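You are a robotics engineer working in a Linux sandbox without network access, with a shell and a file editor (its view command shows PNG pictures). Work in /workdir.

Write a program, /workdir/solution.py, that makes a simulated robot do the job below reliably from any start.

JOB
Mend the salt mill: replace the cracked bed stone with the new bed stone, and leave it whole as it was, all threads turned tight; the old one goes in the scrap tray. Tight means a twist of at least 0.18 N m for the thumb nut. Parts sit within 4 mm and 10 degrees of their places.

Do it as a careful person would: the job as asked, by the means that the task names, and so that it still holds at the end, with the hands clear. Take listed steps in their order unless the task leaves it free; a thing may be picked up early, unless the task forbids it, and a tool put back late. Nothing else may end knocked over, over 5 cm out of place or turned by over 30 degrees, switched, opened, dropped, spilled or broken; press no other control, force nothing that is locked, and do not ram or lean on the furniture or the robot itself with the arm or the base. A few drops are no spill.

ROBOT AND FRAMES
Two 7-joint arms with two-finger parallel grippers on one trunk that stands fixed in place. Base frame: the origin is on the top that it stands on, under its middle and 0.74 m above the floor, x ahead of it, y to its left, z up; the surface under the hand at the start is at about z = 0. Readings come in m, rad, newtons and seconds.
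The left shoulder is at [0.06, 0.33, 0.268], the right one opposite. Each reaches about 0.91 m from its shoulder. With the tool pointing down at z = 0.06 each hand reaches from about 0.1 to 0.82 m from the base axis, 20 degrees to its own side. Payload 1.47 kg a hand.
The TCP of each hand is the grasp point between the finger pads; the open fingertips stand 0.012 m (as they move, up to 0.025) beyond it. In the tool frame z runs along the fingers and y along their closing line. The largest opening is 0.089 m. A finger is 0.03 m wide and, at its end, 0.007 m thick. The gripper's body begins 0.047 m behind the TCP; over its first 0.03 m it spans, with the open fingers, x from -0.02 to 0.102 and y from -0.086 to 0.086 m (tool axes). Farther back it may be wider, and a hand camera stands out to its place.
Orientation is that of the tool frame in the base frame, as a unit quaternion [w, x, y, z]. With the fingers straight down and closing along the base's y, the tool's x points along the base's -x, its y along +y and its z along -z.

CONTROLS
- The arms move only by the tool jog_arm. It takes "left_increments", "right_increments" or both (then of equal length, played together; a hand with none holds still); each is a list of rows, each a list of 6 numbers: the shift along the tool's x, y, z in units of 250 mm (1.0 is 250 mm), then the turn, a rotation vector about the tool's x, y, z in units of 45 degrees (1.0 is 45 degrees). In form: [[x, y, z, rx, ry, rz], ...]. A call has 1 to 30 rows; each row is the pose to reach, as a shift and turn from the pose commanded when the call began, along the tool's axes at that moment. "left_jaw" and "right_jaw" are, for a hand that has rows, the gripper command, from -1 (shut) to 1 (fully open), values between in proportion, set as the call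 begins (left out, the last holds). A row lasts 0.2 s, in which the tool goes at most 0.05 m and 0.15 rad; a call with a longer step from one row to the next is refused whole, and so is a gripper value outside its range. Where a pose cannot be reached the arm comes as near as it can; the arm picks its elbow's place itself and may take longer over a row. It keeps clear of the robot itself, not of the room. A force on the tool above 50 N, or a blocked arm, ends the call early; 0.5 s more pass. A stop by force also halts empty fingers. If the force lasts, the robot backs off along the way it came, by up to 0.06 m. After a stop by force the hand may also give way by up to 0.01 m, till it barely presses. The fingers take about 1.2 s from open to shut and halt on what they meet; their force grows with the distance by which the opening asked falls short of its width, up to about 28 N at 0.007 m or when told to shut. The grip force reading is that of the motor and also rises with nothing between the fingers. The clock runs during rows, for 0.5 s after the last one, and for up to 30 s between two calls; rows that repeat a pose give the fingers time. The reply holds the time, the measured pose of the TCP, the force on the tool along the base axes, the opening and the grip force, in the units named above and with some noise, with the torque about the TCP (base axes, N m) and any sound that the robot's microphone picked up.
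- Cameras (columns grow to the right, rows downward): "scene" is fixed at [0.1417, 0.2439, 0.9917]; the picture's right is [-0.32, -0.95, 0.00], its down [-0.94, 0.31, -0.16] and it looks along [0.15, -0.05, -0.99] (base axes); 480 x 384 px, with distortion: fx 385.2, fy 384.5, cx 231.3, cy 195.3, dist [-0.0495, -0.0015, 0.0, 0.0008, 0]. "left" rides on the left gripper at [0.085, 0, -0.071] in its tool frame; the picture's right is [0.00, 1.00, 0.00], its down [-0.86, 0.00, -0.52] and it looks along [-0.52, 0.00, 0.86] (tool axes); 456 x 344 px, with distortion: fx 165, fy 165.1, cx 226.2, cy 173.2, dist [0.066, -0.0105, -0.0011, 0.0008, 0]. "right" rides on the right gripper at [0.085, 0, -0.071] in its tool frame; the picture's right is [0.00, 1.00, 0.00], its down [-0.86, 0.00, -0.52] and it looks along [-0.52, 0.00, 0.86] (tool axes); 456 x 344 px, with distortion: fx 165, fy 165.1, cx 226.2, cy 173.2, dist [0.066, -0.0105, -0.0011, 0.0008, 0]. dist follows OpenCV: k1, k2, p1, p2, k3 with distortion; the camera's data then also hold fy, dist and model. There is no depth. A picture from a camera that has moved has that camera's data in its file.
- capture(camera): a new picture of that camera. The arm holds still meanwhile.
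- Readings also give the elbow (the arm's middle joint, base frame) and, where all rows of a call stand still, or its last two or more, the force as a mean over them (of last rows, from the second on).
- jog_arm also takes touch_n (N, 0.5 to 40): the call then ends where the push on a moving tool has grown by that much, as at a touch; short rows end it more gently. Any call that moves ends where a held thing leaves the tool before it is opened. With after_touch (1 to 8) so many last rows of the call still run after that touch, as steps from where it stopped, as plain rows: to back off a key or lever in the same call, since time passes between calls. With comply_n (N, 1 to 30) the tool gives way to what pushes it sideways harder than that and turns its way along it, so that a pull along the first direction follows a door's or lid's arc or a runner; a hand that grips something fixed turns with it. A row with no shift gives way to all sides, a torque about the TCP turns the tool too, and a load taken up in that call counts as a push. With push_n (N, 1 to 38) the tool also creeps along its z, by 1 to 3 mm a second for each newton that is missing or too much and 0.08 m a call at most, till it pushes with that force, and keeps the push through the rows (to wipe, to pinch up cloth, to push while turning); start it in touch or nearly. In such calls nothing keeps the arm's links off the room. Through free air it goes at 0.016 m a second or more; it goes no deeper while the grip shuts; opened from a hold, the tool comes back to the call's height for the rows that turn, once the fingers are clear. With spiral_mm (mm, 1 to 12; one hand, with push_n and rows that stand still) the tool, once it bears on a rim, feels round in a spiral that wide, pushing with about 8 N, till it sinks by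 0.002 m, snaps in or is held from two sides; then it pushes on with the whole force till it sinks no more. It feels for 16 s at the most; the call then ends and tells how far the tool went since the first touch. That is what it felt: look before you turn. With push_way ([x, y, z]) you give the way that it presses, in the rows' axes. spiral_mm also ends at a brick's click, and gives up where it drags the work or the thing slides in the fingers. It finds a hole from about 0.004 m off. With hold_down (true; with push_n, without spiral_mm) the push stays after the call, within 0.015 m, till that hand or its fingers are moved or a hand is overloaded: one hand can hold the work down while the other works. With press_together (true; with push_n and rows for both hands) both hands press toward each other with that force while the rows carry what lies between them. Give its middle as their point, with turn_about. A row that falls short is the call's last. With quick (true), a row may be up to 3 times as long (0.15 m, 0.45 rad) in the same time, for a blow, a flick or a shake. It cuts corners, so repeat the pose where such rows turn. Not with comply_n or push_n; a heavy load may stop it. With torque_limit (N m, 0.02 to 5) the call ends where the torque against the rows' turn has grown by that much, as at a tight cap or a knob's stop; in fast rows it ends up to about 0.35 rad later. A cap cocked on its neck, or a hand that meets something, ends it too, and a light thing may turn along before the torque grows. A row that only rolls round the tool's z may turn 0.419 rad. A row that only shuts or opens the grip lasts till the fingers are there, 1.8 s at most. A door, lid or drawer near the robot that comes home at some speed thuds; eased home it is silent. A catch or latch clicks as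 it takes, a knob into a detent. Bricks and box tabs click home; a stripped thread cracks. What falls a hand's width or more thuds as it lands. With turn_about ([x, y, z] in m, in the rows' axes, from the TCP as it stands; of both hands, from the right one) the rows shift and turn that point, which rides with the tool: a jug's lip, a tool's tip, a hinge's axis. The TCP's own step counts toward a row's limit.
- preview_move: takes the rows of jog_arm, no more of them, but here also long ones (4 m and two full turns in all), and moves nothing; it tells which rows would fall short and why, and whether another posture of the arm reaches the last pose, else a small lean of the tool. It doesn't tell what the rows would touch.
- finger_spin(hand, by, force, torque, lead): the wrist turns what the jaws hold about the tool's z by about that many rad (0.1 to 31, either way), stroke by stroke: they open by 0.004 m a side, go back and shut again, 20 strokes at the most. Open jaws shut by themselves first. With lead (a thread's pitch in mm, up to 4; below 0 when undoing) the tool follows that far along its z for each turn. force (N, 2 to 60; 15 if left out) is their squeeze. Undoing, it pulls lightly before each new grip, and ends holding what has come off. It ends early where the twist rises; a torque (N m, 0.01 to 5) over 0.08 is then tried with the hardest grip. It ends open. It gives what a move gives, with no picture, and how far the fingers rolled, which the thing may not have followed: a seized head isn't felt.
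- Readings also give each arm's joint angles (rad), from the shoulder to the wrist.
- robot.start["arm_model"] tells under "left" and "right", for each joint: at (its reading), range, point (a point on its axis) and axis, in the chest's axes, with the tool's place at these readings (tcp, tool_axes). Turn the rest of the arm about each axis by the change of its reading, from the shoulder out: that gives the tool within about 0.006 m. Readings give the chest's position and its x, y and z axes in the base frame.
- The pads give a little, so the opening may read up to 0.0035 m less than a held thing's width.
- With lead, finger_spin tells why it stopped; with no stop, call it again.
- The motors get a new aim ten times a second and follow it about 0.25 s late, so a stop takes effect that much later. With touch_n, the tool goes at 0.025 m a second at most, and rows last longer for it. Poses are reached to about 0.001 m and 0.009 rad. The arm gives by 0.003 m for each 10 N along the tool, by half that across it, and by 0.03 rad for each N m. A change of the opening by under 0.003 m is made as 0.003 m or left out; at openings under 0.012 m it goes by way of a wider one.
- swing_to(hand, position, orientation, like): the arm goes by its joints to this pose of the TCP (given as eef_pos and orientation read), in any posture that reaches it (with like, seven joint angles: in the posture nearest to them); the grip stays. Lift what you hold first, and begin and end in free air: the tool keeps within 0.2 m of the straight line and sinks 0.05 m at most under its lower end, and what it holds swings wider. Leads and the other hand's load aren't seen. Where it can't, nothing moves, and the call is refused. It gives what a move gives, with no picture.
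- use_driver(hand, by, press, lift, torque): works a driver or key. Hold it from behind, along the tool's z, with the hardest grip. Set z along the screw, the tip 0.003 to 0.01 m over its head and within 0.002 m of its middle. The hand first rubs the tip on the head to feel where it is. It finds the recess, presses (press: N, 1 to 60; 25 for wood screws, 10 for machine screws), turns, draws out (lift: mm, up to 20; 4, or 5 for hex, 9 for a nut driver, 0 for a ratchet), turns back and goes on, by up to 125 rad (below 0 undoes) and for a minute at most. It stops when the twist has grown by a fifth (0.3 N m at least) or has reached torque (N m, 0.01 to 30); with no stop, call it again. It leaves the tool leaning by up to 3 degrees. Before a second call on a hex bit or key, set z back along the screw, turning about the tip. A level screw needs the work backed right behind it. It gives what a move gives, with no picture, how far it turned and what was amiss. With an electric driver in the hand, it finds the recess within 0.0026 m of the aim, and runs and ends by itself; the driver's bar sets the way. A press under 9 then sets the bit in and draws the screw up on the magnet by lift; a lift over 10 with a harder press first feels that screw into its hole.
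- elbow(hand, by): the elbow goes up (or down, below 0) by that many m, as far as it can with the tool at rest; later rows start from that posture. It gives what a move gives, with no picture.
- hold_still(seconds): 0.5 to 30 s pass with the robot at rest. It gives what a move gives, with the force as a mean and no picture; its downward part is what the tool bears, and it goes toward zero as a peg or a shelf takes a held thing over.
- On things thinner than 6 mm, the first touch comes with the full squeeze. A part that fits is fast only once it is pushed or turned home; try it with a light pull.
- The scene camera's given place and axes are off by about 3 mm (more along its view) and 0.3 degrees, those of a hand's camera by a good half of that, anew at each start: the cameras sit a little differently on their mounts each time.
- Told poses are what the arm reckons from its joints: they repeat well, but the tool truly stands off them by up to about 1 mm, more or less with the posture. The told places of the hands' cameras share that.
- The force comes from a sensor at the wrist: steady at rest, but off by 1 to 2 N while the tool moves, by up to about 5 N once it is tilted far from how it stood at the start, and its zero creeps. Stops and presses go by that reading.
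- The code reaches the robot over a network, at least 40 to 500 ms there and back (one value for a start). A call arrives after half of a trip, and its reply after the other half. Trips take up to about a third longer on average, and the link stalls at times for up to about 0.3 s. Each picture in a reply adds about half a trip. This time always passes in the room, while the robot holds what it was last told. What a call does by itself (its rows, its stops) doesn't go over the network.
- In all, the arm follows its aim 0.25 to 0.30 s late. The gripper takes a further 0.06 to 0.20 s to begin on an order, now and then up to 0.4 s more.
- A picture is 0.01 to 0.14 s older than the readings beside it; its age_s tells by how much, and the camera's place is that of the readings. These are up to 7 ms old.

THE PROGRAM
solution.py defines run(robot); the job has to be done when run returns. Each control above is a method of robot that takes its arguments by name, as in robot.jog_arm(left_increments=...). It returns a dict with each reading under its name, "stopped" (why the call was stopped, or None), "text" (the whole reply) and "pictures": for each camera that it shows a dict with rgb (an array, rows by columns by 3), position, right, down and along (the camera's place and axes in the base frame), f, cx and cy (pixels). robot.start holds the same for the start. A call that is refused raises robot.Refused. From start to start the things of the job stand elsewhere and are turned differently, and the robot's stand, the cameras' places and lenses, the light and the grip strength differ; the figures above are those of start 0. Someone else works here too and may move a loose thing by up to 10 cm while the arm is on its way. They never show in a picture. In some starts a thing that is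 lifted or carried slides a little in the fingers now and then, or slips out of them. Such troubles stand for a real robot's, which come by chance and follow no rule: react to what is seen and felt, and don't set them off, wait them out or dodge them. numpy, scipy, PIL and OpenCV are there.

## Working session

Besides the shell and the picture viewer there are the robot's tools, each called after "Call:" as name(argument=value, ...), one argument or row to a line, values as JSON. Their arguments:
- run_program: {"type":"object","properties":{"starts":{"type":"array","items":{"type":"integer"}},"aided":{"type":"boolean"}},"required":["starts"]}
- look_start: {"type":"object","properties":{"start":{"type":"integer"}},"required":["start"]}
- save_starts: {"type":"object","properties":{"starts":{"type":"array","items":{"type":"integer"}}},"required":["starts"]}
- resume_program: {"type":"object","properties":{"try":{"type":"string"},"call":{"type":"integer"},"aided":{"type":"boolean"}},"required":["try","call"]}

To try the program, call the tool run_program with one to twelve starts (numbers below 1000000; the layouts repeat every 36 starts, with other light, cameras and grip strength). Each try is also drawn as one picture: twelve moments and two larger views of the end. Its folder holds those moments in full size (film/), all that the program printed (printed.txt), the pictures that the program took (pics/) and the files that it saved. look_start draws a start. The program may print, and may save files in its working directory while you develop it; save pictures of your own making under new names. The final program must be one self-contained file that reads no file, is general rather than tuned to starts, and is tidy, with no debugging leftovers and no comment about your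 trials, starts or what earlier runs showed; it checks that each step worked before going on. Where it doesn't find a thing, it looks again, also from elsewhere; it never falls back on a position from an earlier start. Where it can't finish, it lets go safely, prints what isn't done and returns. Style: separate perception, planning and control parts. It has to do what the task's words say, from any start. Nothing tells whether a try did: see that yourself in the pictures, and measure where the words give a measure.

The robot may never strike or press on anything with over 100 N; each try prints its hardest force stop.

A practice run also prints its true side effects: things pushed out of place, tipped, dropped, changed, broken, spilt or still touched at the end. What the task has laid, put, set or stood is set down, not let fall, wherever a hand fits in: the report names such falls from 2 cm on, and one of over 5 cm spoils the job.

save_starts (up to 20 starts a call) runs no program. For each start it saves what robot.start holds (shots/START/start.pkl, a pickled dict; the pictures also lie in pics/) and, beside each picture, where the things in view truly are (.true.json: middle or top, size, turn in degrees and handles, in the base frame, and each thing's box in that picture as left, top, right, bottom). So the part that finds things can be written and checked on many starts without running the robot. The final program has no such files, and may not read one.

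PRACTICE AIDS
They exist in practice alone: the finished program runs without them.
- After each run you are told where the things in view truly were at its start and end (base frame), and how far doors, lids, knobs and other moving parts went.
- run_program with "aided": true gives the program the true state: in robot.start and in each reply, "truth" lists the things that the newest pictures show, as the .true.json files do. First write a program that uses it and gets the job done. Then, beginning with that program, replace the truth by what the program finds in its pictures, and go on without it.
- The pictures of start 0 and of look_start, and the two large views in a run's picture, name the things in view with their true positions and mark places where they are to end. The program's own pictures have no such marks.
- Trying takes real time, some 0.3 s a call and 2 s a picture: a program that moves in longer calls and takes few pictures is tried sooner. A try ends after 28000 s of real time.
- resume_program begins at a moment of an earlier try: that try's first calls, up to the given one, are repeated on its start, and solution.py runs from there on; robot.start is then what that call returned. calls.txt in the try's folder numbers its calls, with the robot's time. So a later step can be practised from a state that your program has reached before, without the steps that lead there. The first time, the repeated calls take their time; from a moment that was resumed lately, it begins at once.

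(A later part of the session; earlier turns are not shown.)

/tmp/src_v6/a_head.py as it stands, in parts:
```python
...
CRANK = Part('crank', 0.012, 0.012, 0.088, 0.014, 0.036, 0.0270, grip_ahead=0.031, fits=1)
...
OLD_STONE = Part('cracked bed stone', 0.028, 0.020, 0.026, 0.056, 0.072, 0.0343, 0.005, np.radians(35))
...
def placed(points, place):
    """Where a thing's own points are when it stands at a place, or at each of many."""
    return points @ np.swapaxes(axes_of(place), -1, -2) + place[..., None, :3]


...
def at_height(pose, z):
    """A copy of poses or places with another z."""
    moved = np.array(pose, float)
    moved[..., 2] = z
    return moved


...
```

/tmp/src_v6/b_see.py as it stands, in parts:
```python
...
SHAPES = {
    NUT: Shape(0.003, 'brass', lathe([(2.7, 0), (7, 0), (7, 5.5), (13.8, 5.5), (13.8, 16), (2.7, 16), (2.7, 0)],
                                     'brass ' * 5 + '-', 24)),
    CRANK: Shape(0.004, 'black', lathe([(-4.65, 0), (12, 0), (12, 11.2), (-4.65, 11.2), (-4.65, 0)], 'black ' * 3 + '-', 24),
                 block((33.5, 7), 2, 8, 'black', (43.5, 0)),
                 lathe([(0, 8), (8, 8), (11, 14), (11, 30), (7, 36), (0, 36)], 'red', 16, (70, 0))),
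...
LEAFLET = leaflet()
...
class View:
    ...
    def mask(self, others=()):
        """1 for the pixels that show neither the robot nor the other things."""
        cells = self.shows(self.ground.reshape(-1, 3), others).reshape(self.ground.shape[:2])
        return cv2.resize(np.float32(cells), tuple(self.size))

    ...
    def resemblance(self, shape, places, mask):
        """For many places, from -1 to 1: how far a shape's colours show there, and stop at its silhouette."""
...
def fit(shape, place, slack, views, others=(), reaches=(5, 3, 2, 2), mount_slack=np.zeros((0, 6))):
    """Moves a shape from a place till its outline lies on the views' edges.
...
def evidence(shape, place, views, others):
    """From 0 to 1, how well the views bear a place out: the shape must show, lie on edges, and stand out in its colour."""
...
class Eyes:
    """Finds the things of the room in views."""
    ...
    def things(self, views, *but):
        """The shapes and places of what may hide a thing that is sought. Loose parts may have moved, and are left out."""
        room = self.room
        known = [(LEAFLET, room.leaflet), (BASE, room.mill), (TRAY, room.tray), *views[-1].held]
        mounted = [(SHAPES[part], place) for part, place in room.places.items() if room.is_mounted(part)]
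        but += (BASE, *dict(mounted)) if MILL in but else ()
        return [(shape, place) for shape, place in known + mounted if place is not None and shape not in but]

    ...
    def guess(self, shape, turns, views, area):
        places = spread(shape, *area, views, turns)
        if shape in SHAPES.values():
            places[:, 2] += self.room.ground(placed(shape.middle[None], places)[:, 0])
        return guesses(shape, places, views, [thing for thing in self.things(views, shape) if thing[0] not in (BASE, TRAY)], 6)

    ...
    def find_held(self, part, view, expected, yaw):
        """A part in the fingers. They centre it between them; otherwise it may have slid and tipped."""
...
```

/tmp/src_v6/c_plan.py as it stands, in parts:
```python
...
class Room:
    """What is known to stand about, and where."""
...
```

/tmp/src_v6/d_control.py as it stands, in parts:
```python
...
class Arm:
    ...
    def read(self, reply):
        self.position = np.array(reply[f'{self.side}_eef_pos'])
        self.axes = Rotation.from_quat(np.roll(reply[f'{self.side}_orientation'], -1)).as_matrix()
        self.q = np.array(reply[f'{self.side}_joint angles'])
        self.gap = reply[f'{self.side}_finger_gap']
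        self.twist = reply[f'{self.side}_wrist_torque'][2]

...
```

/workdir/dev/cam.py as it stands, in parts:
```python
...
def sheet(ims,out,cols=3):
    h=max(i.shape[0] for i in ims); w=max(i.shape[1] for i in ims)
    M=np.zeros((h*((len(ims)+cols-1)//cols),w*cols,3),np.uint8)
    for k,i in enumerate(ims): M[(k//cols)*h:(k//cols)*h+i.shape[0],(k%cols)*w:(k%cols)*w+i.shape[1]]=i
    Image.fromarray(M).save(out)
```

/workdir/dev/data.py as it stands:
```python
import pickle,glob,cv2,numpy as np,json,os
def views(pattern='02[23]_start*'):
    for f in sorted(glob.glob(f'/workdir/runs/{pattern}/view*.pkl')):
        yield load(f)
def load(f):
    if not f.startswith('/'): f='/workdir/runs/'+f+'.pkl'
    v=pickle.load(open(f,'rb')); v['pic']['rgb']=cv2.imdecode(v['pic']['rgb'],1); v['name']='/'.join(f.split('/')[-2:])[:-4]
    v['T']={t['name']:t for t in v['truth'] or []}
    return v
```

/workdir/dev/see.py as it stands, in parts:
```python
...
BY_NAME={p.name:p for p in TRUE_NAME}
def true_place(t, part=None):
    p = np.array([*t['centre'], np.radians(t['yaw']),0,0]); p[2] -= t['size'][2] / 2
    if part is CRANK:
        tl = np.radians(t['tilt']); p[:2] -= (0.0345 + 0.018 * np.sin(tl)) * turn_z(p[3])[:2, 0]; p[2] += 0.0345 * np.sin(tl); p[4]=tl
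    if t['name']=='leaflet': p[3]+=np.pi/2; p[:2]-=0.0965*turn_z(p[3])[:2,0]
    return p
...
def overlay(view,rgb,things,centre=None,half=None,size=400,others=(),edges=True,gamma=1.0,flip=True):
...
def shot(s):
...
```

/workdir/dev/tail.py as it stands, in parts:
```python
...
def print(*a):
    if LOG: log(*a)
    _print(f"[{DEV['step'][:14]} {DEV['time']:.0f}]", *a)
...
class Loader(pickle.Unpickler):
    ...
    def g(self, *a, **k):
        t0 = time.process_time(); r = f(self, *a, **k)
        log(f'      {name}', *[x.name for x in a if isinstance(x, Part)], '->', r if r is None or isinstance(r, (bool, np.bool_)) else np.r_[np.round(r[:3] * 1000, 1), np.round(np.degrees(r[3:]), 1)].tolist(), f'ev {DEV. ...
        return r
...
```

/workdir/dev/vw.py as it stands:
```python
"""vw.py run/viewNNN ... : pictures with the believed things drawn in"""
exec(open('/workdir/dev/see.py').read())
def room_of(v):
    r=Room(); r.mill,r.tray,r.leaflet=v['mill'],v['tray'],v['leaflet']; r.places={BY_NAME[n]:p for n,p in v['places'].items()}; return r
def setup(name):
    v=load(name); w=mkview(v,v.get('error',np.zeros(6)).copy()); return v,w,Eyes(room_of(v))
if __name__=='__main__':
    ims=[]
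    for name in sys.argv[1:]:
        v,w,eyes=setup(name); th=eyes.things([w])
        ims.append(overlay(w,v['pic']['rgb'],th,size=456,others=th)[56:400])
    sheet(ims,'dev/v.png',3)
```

View /workdir/runs/052_start139/film.png

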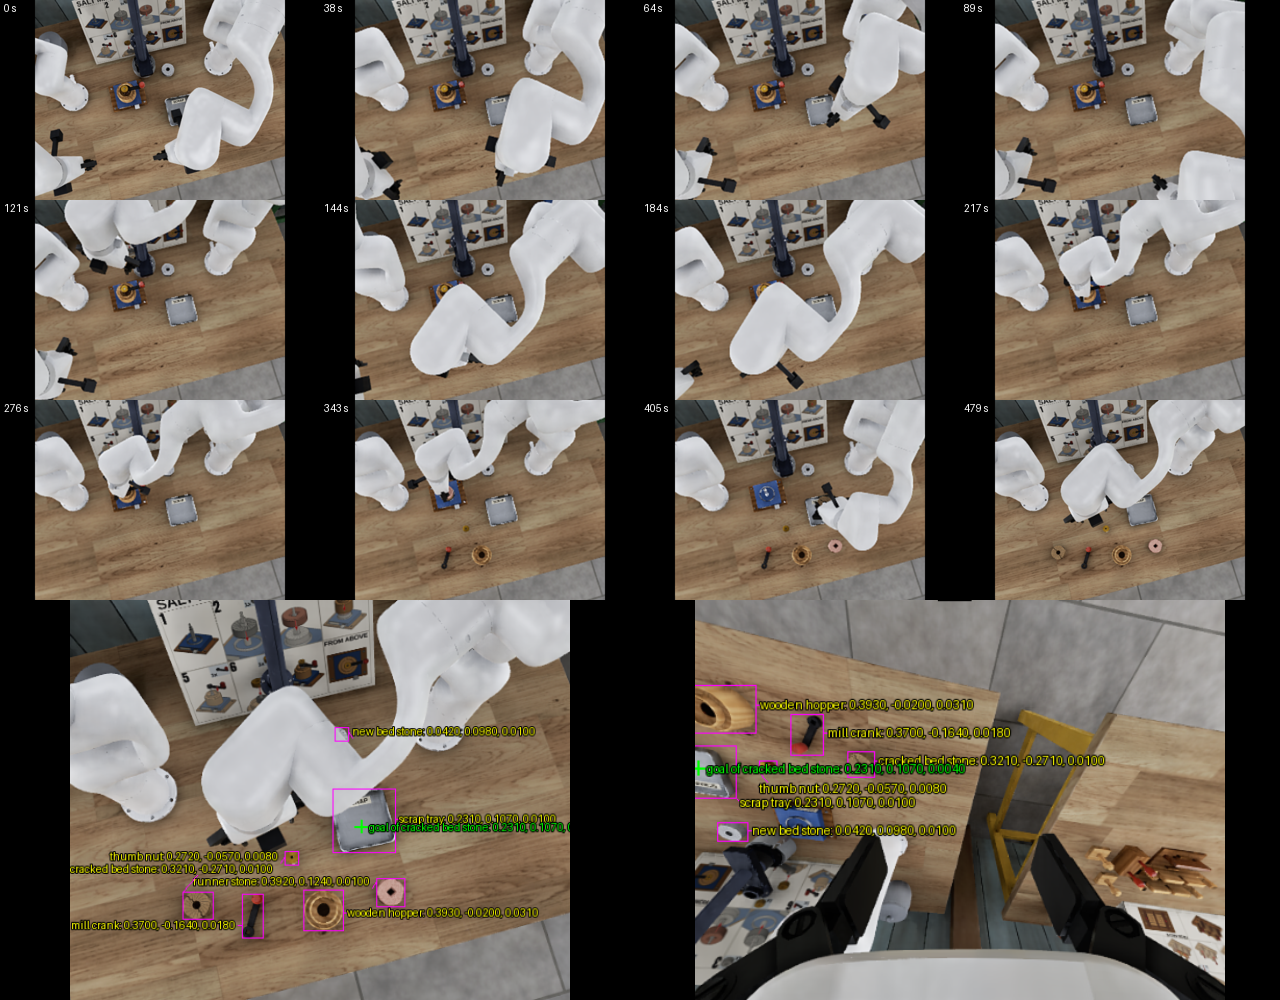

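```bash
cd /workdir; export OMP_NUM_THREADS=1 OPENBLAS_NUM_THREADS=1; grep "leant" runs/052_start139/log.txt | cut -c1-520; echo; sed -n '/ 210.0 /,/ 232.8 /p' runs/052_start130/log.txt | cut -c1-330; grep -l "leant\|hardest press" runs/04[0-5]*/log.txt runs/052*/log.txt; python3 - <<'E'
exec(open('/workdir/dev/vw.py').read().split("if __name__")[0])
st=pickle.load(open('/workdir/runs/052_start139/start.pkl','rb'))
ims=[cv2.resize(st['pictures']['scene']['rgb'],(456,344))]+[st['pictures'][c]['rgb'][::-1,::-1] for c in('left','right')]
ims+=[load(f'052_start139/view{k:03d}')['pic']['rgb'][::-1,::-1] for k in (1,2,3,4,16,17)]
sheet([np.ascontiguousarray(i) for i in ims],'dev/v.png',3)
E
```

```text
   105.6 jog_arm l n=16 {'left_jaw': 1.0} p=[0.0165, 0.1355, 0.3921] yaw=-94 F=[0.1, -0.2, -0.2] Tz=0.01 g=0.0889 q=[-0.5, -1.6, 0.3, 2.1, 0.6, 2.6, 1.5] the left upper arm leant on something, up to 43 N hardest press of base, trunk or arm so far: 39 N stops so far: 1 row 16 (left hand): the arm was blocked (upper arm on something outside)
   111.3 jog_arm l n=20 {'left_jaw': 1.0} p=[0.0629, 0.0141, 0.4642] yaw=114 F=[0.1, 0.1, -0.1] Tz=0.01 g=0.0889 q=[0.2, -0.8, 0.7, 1.7, 0.5, 2.0, -0.2] the left upper arm leant on something, up to 10 N hardest press of base, trunk or arm so far: 39 N stops so far: 1
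   134.5 jog_arm r n=24 {'right_jaw': 1.0} p=[0.0053, -0.1304, 0.3906] yaw=66 F=[0.2, 0.2, 0.8] Tz=0.0 g=0.0889 q=[-0.4, -1.6, 0.3, 2.1, 0.6, 2.5, 2.1] the right upper arm leant on something, up to 45 N hardest press of base, trunk or arm so far: 40 N stops so far: 2 row 24 (right hand): the arm was blocked (upper arm on something outside)
   136.6 jog_arm r n=6 {'right_jaw': 1.0} p=[0.1083, -0.3311, 0.3813] yaw=30 F=[0.0, 0.1, 0.5] Tz=0.0 g=0.0889 q=[-0.5, -1.4, 0.1, 2.4, 0.1, 2.1, 2.2] the right upper arm leant on something, up to 18 N hardest press of base, trunk or arm so far: 40 N stops so far: 2

   210.0 jog_arm l n=1 {'left_jaw': -1.0} p=[0.2005, -0.0124, 0.0268] yaw=-63 F=[-0.1, 0.1, -0.1] Tz=0.0 g=0.014 q=[-0.2, 0.5, 1.3, 2.5, -0.9, 0.7, -2.4]
   211.6 jog_arm l n=5  p=[0.2001, -0.0117, 0.1668] yaw=-62 F=[-0.1, 0.0, -1.1] Tz=-0.01 g=0.014 q=[-0.7, 0.7, 2.0, 2.5, -0.7, 1.1, -2.5]
   214.1 jog_arm l n=5  p=[0.2006, -0.0109, 0.3605] yaw=-62 F=[0.2, 0.0, -0.6] Tz=0.0 g=0.014 q=[-0.7, 0.7, 2.3, 2.0, -0.5, 1.6, -2.6]
  REFUSED swing_to it found no way there; nothing moved
Mishap: swing_to was refused: it found no way there; nothing moved.
   215.9 jog_arm l n=1  p=[0.2006, -0.011, 0.3601] yaw=-63 F=[0.1, 0.2, -1.1] Tz=0.0 g=0.014 q=[-0.7, 0.7, 2.3, 2.0, -0.5, 1.6, -2.6]
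  REFUSED swing_to it found no way there; nothing moved
Mishap: swing_to was refused: it found no way there; nothing moved.
   217.7 jog_arm l n=1  p=[0.2006, -0.011, 0.3601] yaw=-63 F=[0.2, 0.2, -1.1] Tz=-0.01 g=0.014 q=[-0.7, 0.7, 2.3, 2.0, -0.5, 1.6, -2.6]
  REFUSED swing_to it found no way there; nothing moved
Mishap: swing_to was refused: it found no way there; nothing moved.
   219.5 jog_arm l n=1  p=[0.2006, -0.011, 0.3601] yaw=-63 F=[0.0, 0.0, -1.1] Tz=0.0 g=0.014 q=[-0.7, 0.7, 2.3, 2.0, -0.5, 1.6, -2.6]
  REFUSED swing_to it found no way there; nothing moved
Mishap: swing_to was refused: it found no way there; nothing moved.
   221.3 jog_arm l n=1  p=[0.2006, -0.011, 0.3601] yaw=-63 F=[0.1, 0.1, -1.1] Tz=0.0 g=0.014 q=[-0.7, 0.7, 2.3, 2.0, -0.5, 1.6, -2.6]
  REFUSED swing_to it found no way there; nothing moved
Mishap: swing_to was refused: it found no way there; nothing moved.
   223.1 jog_arm l n=1  p=[0.2006, -0.011, 0.3601] yaw=-63 F=[0.1, 0.2, -1.2] Tz=-0.01 g=0.014 q=[-0.7, 0.7, 2.3, 2.0, -0.5, 1.6, -2.6]
  REFUSED swing_to it found no way there; nothing moved
Mishap: swing_to was refused: it found no way there; nothing moved.
   224.8 jog_arm l n=1  p=[0.2006, -0.011, 0.3601] yaw=-63 F=[0.0, 0.2, -1.1] Tz=0.0 g=0.014 q=[-0.7, 0.7, 2.3, 2.0, -0.5, 1.6, -2.6]
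   230.4 swing_t l n=0  p=[0.3286, 0.0419, 0.3594] yaw=177 F=[-0.1, 0.1, -1.0] Tz=0.0 g=0.014 q=[0.8, -0.3, 0.0, 2.0, 0.0, 1.5, 0.8]
   232.8 jog_arm l n=5  p=[0.3292, 0.0421, 0.1675] yaw=177 F=[-0.2, 0.2, -1.0] Tz=0.0 g=0.014 q=[0.8, -0.2, 0.1, 2.4, 0.0, 0.9, 0.8]
runs/052_start139/log.txt
```

View /workdir/dev/v.png

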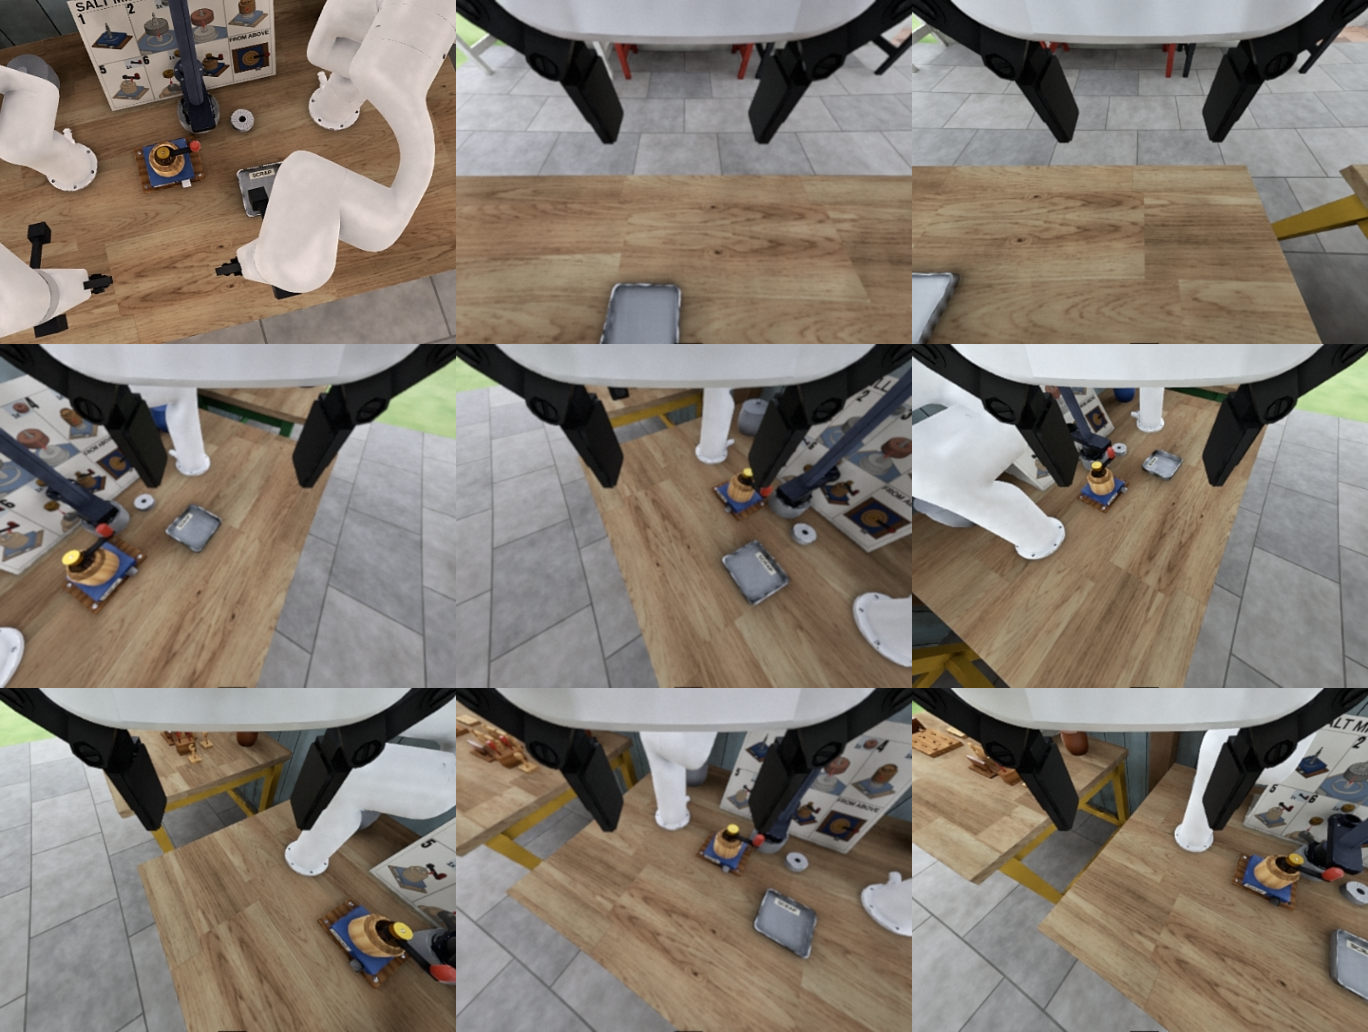

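```bash
cd /workdir; export OMP_NUM_THREADS=1 OPENBLAS_NUM_THREADS=1; cat dev/t5.py; cat dev/par.sh; ls shots | wc -l; ls shots | sort -n | tr '\n' ' '
```

```text
exec(open('/workdir/dev/see.py').read())
for s in map(int,sys.argv[1:]):
    st,T,W=shot(s); t0=time.time(); room=Room(); eyes=Eyes(room); ok=eyes.survey(W); out=f'{s:4d} {ok!s:5} {time.time()-t0:4.1f}s'; bad=False
    for name,p,shape,sym in (('leaflet',room.leaflet,LEAFLET,1),('thumb nut',room.mill,MILL,1),('scrap tray',room.tray,TRAY,4),('new bed stone',room.places.get(NEW_STONE),SHAPES[NEW_STONE],1e6)):
        if p is None: out+=f' | {name[:5]} none'+(' (listed)' if name in T else ''); bad=True; continue
        e=evidence(shape,p,W,eyes.things(W,[shape,*([BASE,*SHAPES.values()] if shape is MILL else [])]))
        if name not in T: out+=f' | {e:.2f} ? {p[[0,1,3]].round(2)}'; bad=True; continue
        d=p-true_place(T[name]); dist=np.linalg.norm(d[:2])*1000; a=np.degrees(wrap(sym*d[3])/sym)
        out+=f' | {e:.2f} {dist:.0f} {a:.0f}'+(' WRONG' if dist>20 or abs(a)>8 else ''); bad|=dist>20 or abs(a)>8 or e<0.6
    if bad or os.environ.get('ALL'): print(out,flush=True)
# par.sh script from to : run over starts on two cores
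(python3 $1 $(seq $2 2 $3) > /tmp/a.txt 2>&1 & python3 $1 $(seq $(($2+1)) 2 $3) > /tmp/b.txt 2>&1; wait); cat /tmp/a.txt /tmp/b.txt | sort -s -n
76
0 1 2 3 4 5 6 7 8 9 10 11 12 13 14 15 16 17 18 19 20 21 22 23 24 25 26 27 28 29 30 31 32 33 34 35 36 37 38 39 40 41 42 43 44 45 46 47 48 49 50 51 52 53 54 55 56 57 58 59 60 61 62 63 64 65 66 67 68 69 70 71 72 73 74 75 
```

```bash
cd /workdir; export OMP_NUM_THREADS=1 OPENBLAS_NUM_THREADS=1; sed -n 30,60p dev/see.py; sh dev/par.sh dev/t5.py 0 75 | cut -c1-150
```

```text
def others_of(v,skip=None):
    o=[(SHAPES[BY_NAME[n]],np.r_[p,0,0][:6]) for n,p in v['places'].items() if BY_NAME[n] is not skip]
    if v['held'] and BY_NAME[v['held']] is not skip: o.append((SHAPES[BY_NAME[v['held']]],np.r_[v['held_place'],0,0][:6]))
    return o
def shot(s):
    st=pickle.load(open(f'/workdir/shots/{s}/start.pkl','rb')); T={}
    for f in glob.glob(f'/workdir/shots/{s}/pics/*.true.json'): T.update({t['name']:t for t in json.load(open(f))['things']})
    chest=np.array(st['chest position']); balls=[]; hands={}
    for side in ('left','right'):
        c=Chain(st['arm_model'][side],chest); balls.append(c.balls(np.array(st[side+'_joint angles'])[None],hand_balls(0.0888))[0])
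        balls.append(np.array([[*c.foot,z,0.06] for z in (0.02,0.08,0.14,0.2,0.26)]))
        hands[side]=fingers(0.0888),place_of(st[side+'_eef_pos'],Rotation.from_quat(np.roll(st[side+'_orientation'],-1)).as_matrix())
    balls.append(np.array([[0,0,0.03,0.04],[0.05,0,0.1,0.025],[0,0,0.1,0.03],[-0.08,0,0.1,0.03]]+[[-0.25*(z-0.11),0,z,0.018] for z in np.arange(0.14,0.9,0.03)]))
    balls=np.vstack(balls)
    return st,T,[View(p,np.zeros(6),balls,hands.get(c)) for c,p in st['pictures'].items()]
RUNS=sorted({f.split('/')[-2] for f in glob.glob('/workdir/runs/02[23]*/view001.pkl')})
MOUNT_SLACK=np.diag([0.002]*3+[0.004]*3)
FLAT=np.eye(6)[[0,1,3]]
GAUGE=Shape(0.004,'blue',*BASE.bodies,*SHAPES[NUT].raised(NUT.seat))
def calibrate(V):
    C=[v for v in V if v['caller'][-2]=='get_ready']; err=np.zeros(6); W=[mkview(v,err) for v in C]
    m=np.r_[C[0]['mill'],0,0][:6]; o=[(SHAPES[p],m+lift(p.seat)) for p in (CRANK,HOPPER)]
    r=fit(GAUGE,m,FLAT*[[0.01],[0.01],[0.05]],W,o,(6,4,3,2,2),MOUNT_SLACK)
    return err,r,m,W,C
   1 False  8.5s | leafl none | 0.74 12 2 | scrap none (listed) | 0.75 3 -0
   4 False  8.7s | 0.80 1 -0 | 0.72 2 0 | scrap none (listed) | 0.72 2 -0
   5 False  8.4s | 0.70 2 2 | 0.69 4 1 | 0.65 8 -2 | new b none (listed)
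   8 False  6.6s | 0.89 3 1 | 0.79 2 0 | 0.77 2 0 | new b none (listed)
  11 False  7.0s | 0.75 8 -0 | thumb none (listed) | 0.73 2 -0 | 0.84 7 -0
  12 True   9.0s | 0.84 1 0 | 0.74 2 0 | 0.75 ? [ 0.14 -0.04  0.12] | 0.88 3 -0
  22 False  9.3s | 0.75 6 -2 | 0.71 3 0 | 0.70 3 0 | new b none (listed)
  29 False 11.5s | 0.80 2 1 | 0.74 2 -0 | scrap none (listed) | 0.83 2 0
  31 False  9.0s | leafl none | 0.76 2 0 | 0.77 1 0 | 0.80 3 0
  34 True   9.0s | 0.89 2 0 | 0.70 2 -0 | 0.81 ? [0.13 0.13 1.09] | 0.82 2 0
  36 False  8.2s | 0.78 3 1 | 0.77 0 -0 | 0.74 2 -0 | new b none (listed)
  37 False  9.1s | leafl none | 0.83 7 -1 | 0.74 4 0 | 0.88 6 0
  42 True   9.1s | 0.82 ? [0.51 0.22 6.17] | 0.72 1 0 | 0.77 ? [ 0.42 -0.15 -0.42] | 0.72 2 0
  47 False  8.3s | 0.71 7 1 | thumb none (listed) | 0.73 3 -1 | 0.86 8 0
  48 True   8.8s | 0.74 6 -0 | 0.65 6 -0 | 0.78 ? [ 0.15 -0.04  4.83] | 0.82 4 -0
  52 False  8.4s | 0.85 2 -0 | 0.71 1 0 | scrap none (listed) | 0.83 5 -0
  56 False  9.3s | 0.86 2 1 | 0.80 1 0 | scrap none (listed) | 0.87 1 -0
  58 True   7.7s | 0.89 2 -0 | 0.77 1 0 | 0.76 ? [ 0.34 -0.2   3.48] | 0.79 1 0
  65 False  9.4s | 0.72 9 0 | 0.73 1 -1 | scrap none (listed) | 0.73 2 0
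  67 False  9.1s | leafl none | 0.74 4 -0 | 0.75 4 -0 | 0.86 3 0
  70 False  9.8s | 0.82 3 0 | 0.74 3 -0 | scrap none (listed) | 0.76 0 -0
  73 False  8.4s | leafl none | thumb none (listed) | 0.68 1 2 | 0.74 1 -0
```

Call:
save_starts(
  starts=[139,175,211,247,283,319,103,200,201,202,203,204,205,206,207,208,209,210,212,213],
)

```text
shots/139: start.pkl, pics/000_scene.true.json, pics/000_right.true.json, pics/000_left.true.json
shots/175: start.pkl, pics/000_scene.true.json, pics/000_right.true.json, pics/000_left.true.json
shots/211: start.pkl, pics/000_scene.true.json, pics/000_right.true.json, pics/000_left.true.json
shots/247: start.pkl, pics/000_scene.true.json, pics/000_right.true.json, pics/000_left.true.json
shots/283: start.pkl, pics/000_scene.true.json, pics/000_right.true.json, pics/000_left.true.json
shots/319: start.pkl, pics/000_scene.true.json, pics/000_right.true.json, pics/000_left.true.json
shots/103: start.pkl, pics/000_scene.true.json, pics/000_right.true.json, pics/000_left.true.json
shots/200: start.pkl, pics/000_scene.true.json, pics/000_right.true.json, pics/000_left.true.json
shots/201: start.pkl, pics/000_scene.true.json, pics/000_right.true.json, pics/000_left.true.json
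shots/202: start.pkl, pics/000_scene.true.json, pics/000_right.true.json, pics/000_left.true.json
shots/203: start.pkl, pics/000_scene.true.json, pics/000_right.true.json, pics/000_left.true.json
shots/204: start.pkl, pics/000_scene.true.json, pics/000_right.true.json, pics/000_left.true.json
shots/205: start.pkl, pics/000_scene.true.json, pics/000_right.true.json, pics/000_left.true.json
shots/206: start.pkl, pics/000_scene.true.json, pics/000_right.true.json, pics/000_left.true.json
shots/207: start.pkl, pics/000_scene.true.json, pics/000_right.true.json, pics/000_left.true.json
shots/208: start.pkl, pics/000_scene.true.json, pics/000_right.true.json, pics/000_left.true.json
shots/209: start.pkl, pics/000_scene.true.json, pics/000_right.true.json, pics/000_left.true.json
shots/210: start.pkl, pics/000_scene.true.json, pics/000_right.true.json, pics/000_left.true.json
shots/212: start.pkl, pics/000_scene.true.json, pics/000_right.true.json, pics/000_left.true.json
shots/213: start.pkl, pics/000_scene.true.json, pics/000_right.true.json, pics/000_left.true.json
```

```bash
cd /workdir; export OMP_NUM_THREADS=1 OPENBLAS_NUM_THREADS=1; cat > dev/t20.py <<'E'
exec(open('/workdir/dev/see.py').read())
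ims=[]
for s in map(int,sys.argv[1:]):
    st,T,W=shot(s); room=Room(); eyes=Eyes(room)
    G=list(eyes.guess(LEAFLET,eyes.TURNS[LEAFLET],W,eyes.WORK_AREA))
    F=[fit(LEAFLET,g,eyes.ON_GROUND,W,[]) for g in G]
    p=np.array([-0.069,0.012,0,np.pi,0,0]) if s%36==31 else true_place(T['leaflet']) if 'leaflet' in T else G[0]
    p=fit(LEAFLET,p,eyes.ON_GROUND*2,W,[],(12,8,5,3,2))
    print(s,'true',p[[0,1,3]],'ev %.2f'%evidence(LEAFLET,p,W,[]),['%.2f'%evidence(LEAFLET,p,[w],[]) for w in W],'res',['%.2f'%w.resemblance(LEAFLET,p[None],w.mask())[0] for w in W])
    print('   ',*['%s %.2f %.2f'%(f[[0,1,3]].round(2),sum(w.resemblance(LEAFLET,g[None],w.mask())[0] for w in W),evidence(LEAFLET,f,W,[])) for g,f in zip(G,F)][:4])
    k=list(st['pictures']).index('scene'); im=st['pictures']['scene']['rgb']
    ims.append(overlay(W[k],(im*(0.5+0.5*W[k].mask()[...,None])).astype(np.uint8),[(LEAFLET,p)],size=456)[45:411])
sheet(ims,'dev/v.png',3)
E
python3 dev/t20.py 31 67 103 139 175 211 1 37 73
```

```text
31 true [-0.07   0.007  3.138] ev 0.91 ['0.91', '0.00', '0.00'] res ['0.37', '0.00', '0.00']
    [0.53 0.36 0.01] 0.73 0.37 [0.53 0.33 0.01] 0.69 0.34 [ 0.52 -0.2   0.01] 0.64 0.23 [0.53 0.42 0.01] 0.62 0.37
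67 true [-0.064 -0.002  3.135] ev 0.76 ['0.76', '0.00', '0.00'] res ['0.21', '0.00', '0.00']
    [0.53 0.01 0.01] 0.75 0.34 [ 0.53 -0.18  0.  ] 0.56 0.20 [ 0.53 -0.11 -0.01] 0.50 0.28 [ 0.53 -0.03  0.01] 0.57 0.32
103 true [-0.069  0.002  3.143] ev 0.92 ['0.92', '0.00', '0.00'] res ['0.37', '0.00', '0.00']
    [ 0.53  0.36 -0.01] 0.69 0.20 [0.51 0.29 0.1 ] 0.67 0.09 [ 0.53  0.13 -0.  ] 0.62 0.53 [0.53 0.04 0.  ] 0.59 0.38
139 true [-0.082  0.006  3.142] ev 0.78 ['0.78', '0.00', '0.00'] res ['0.31', '0.00', '0.00']
    [0.52 0.33 0.  ] 0.91 0.22 [0.52 0.28 0.03] 0.85 0.24 [0.52 0.37 0.  ] 0.87 0.30 [ 0.35 -0.19  0.09] 0.55 0.04
175 true [-0.066  0.008  3.14 ] ev 0.95 ['0.95', '0.00', '0.00'] res ['0.43', '0.00', '0.00']
    [ 0.53  0.27 -0.  ] 0.86 0.26 [ 0.53  0.33 -0.  ] 0.70 0.27 [ 0.53  0.15 -0.  ] 0.62 0.36 [ 0.53 -0.25 -0.  ] 0.59 0.38
211 true [-0.067  0.001  3.146] ev 0.93 ['0.93', '0.00', '0.00'] res ['0.32', '0.00', '0.00']
    [0.53 0.41 0.  ] 0.94 0.28 [ 0.53  0.46 -0.01] 0.82 0.31 [ 0.53  0.53 -0.01] 0.70 0.30 [ 0.53  0.34 -0.  ] 0.77 0.18
1 true [0.53  0.406 0.033] ev 0.33 ['0.02', '0.05', '0.33'] res ['0.12', '0.18', '0.37']
    [ 0.53  0.41 -0.01] 0.81 0.38 [ 0.53 -0.21  0.  ] 0.66 0.44 [ 0.53  0.45 -0.01] 0.77 0.33 [ 0.53  0.33 -0.01] 0.73 0.30
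37 true [0.525 0.337 0.002] ev 0.20 ['0.02', '0.10', '0.27'] res ['0.10', '0.29', '0.36']
    [0.53 0.33 0.  ] 0.78 0.19 [ 0.53  0.27 -0.  ] 0.73 0.19 [ 0.52  0.1  -0.  ] 0.75 0.30 [0.53 0.38 0.  ] 0.73 0.24
73 true [ 0.527  0.436 -0.   ] ev 0.18 ['0.08', '0.13', '0.28'] res ['0.23', '0.31', '0.24']
    [0.53 0.42 0.  ] 0.83 0.18 [0.53 0.3  0.  ] 0.69 0.22 [ 0.53  0.46 -0.  ] 0.74 0.15 [0.27 0.06 0.44] 0.69 0.02
```

View /workdir/dev/v.png

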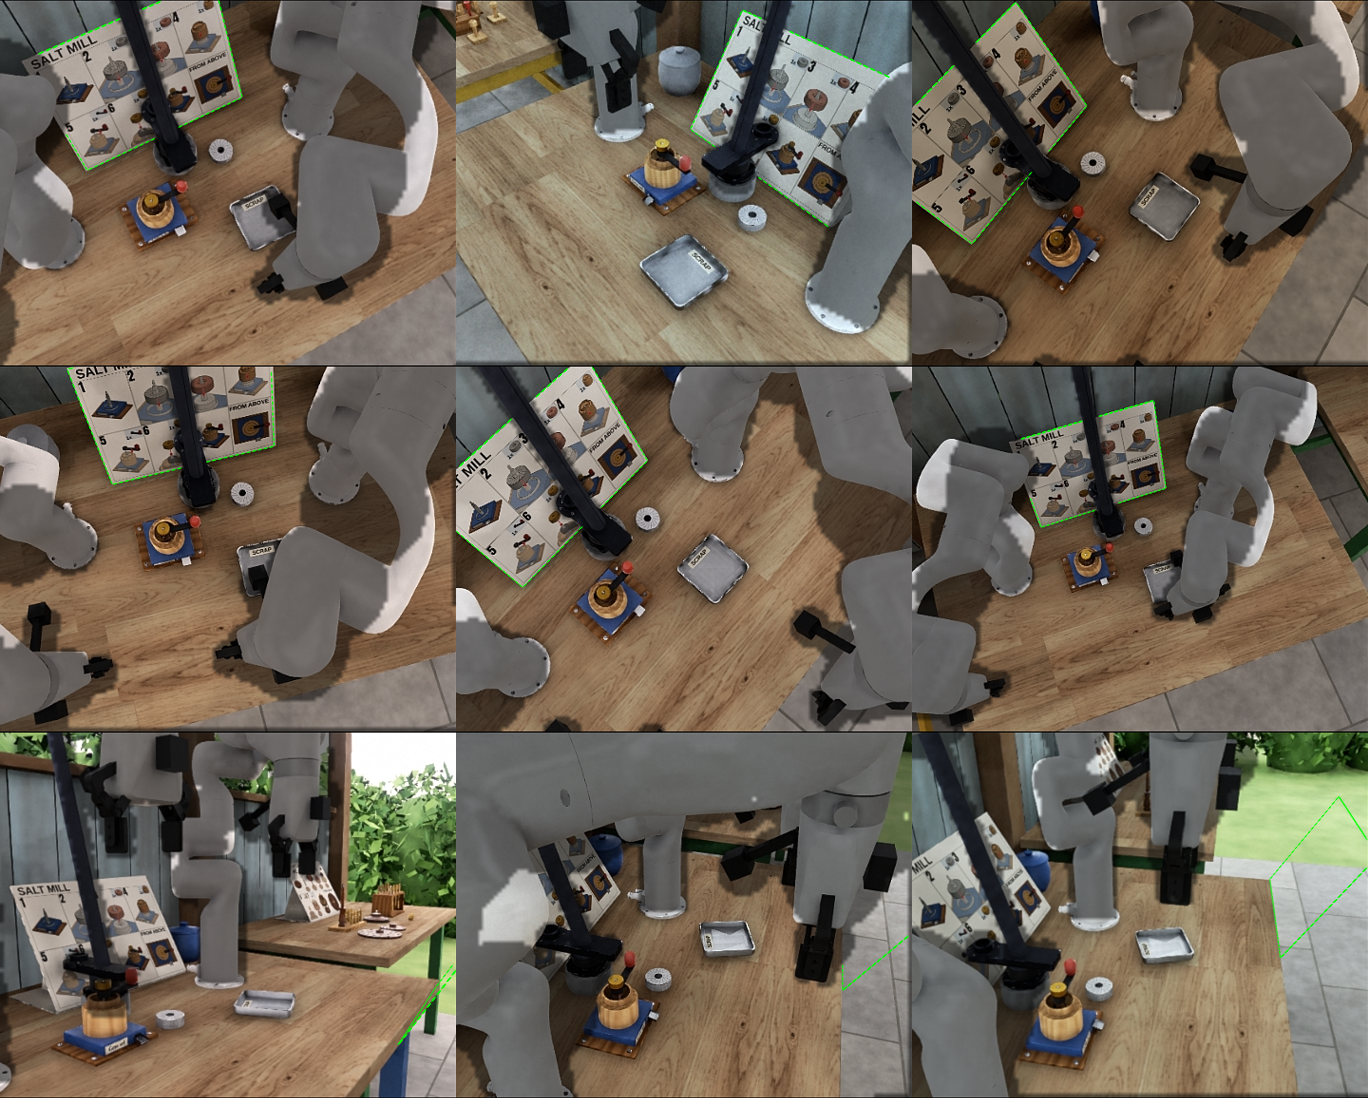

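```bash
cd /workdir; export OMP_NUM_THREADS=1 OPENBLAS_NUM_THREADS=1; cat > dev/t21.py <<'E'
exec(open('/workdir/dev/vw.py').read().split("if __name__")[0])
ims=[]
v,w,eyes=setup('052_start139/view028'); m=eyes.room.mill; sh=SHAPES[OLD_STONE]
eyes.room.places.pop(OLD_STONE,None); o=eyes.things([w],sh)
for z in (0.026,0.0346):
    p=fit(sh,at_height(m,z),eyes.ON_SPINDLE,[w],o); print(p,evidence(sh,p,[w],o)); ims.append(overlay(w,v['pic']['rgb'],[(sh,p)],m[:3]+[0,0,0.04],0.06,400,o))
for name in ('052_start139/view029','052_start130/view014','052_start130/view015','052_start130/view007'):
    v,w,eyes=setup(name); part=BY_NAME[v['held']] if v['held'] else CRANK; sh=SHAPES[part]
    if not v['held']: continue
    p=eyes.find_held(part,w,v['held_place'],v['pose'][3]); print(name,v['held_place'],p)
    p=v['held_place'] if p is None else p
    ims.append(overlay(w,v['pic']['rgb'],[(sh,p)],placed(sh.middle[None],p)[0],0.06,400,[]))
sheet(ims,'dev/v.png',3)
E
python3 dev/t21.py
```

```text
[ 0.109 -0.1    0.03   1.572  0.     0.   ] 0.8319719086362954
[ 0.108 -0.1    0.034  1.574  0.     0.   ] 0.8525512491705545
052_start139/view029 [ 0.25   0.111  0.144  2.229  0.296 -0.543] [ 0.255  0.112  0.134  2.229  0.28  -0.509]
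052_start130/view014 [ 0.36   0.041  0.141  3.097 -0.001 -0.003] [0.36  0.041 0.14  3.081 0.    0.   ]
052_start130/view015 [0.336 0.016 0.141 3.084 0.002 0.004] [0.336 0.017 0.14  3.079 0.    0.   ]
052_start130/view007 [ 0.362  0.498  0.14  -2.187  0.    -0.007] [ 0.362  0.498  0.141 -2.187  0.     0.   ]
```

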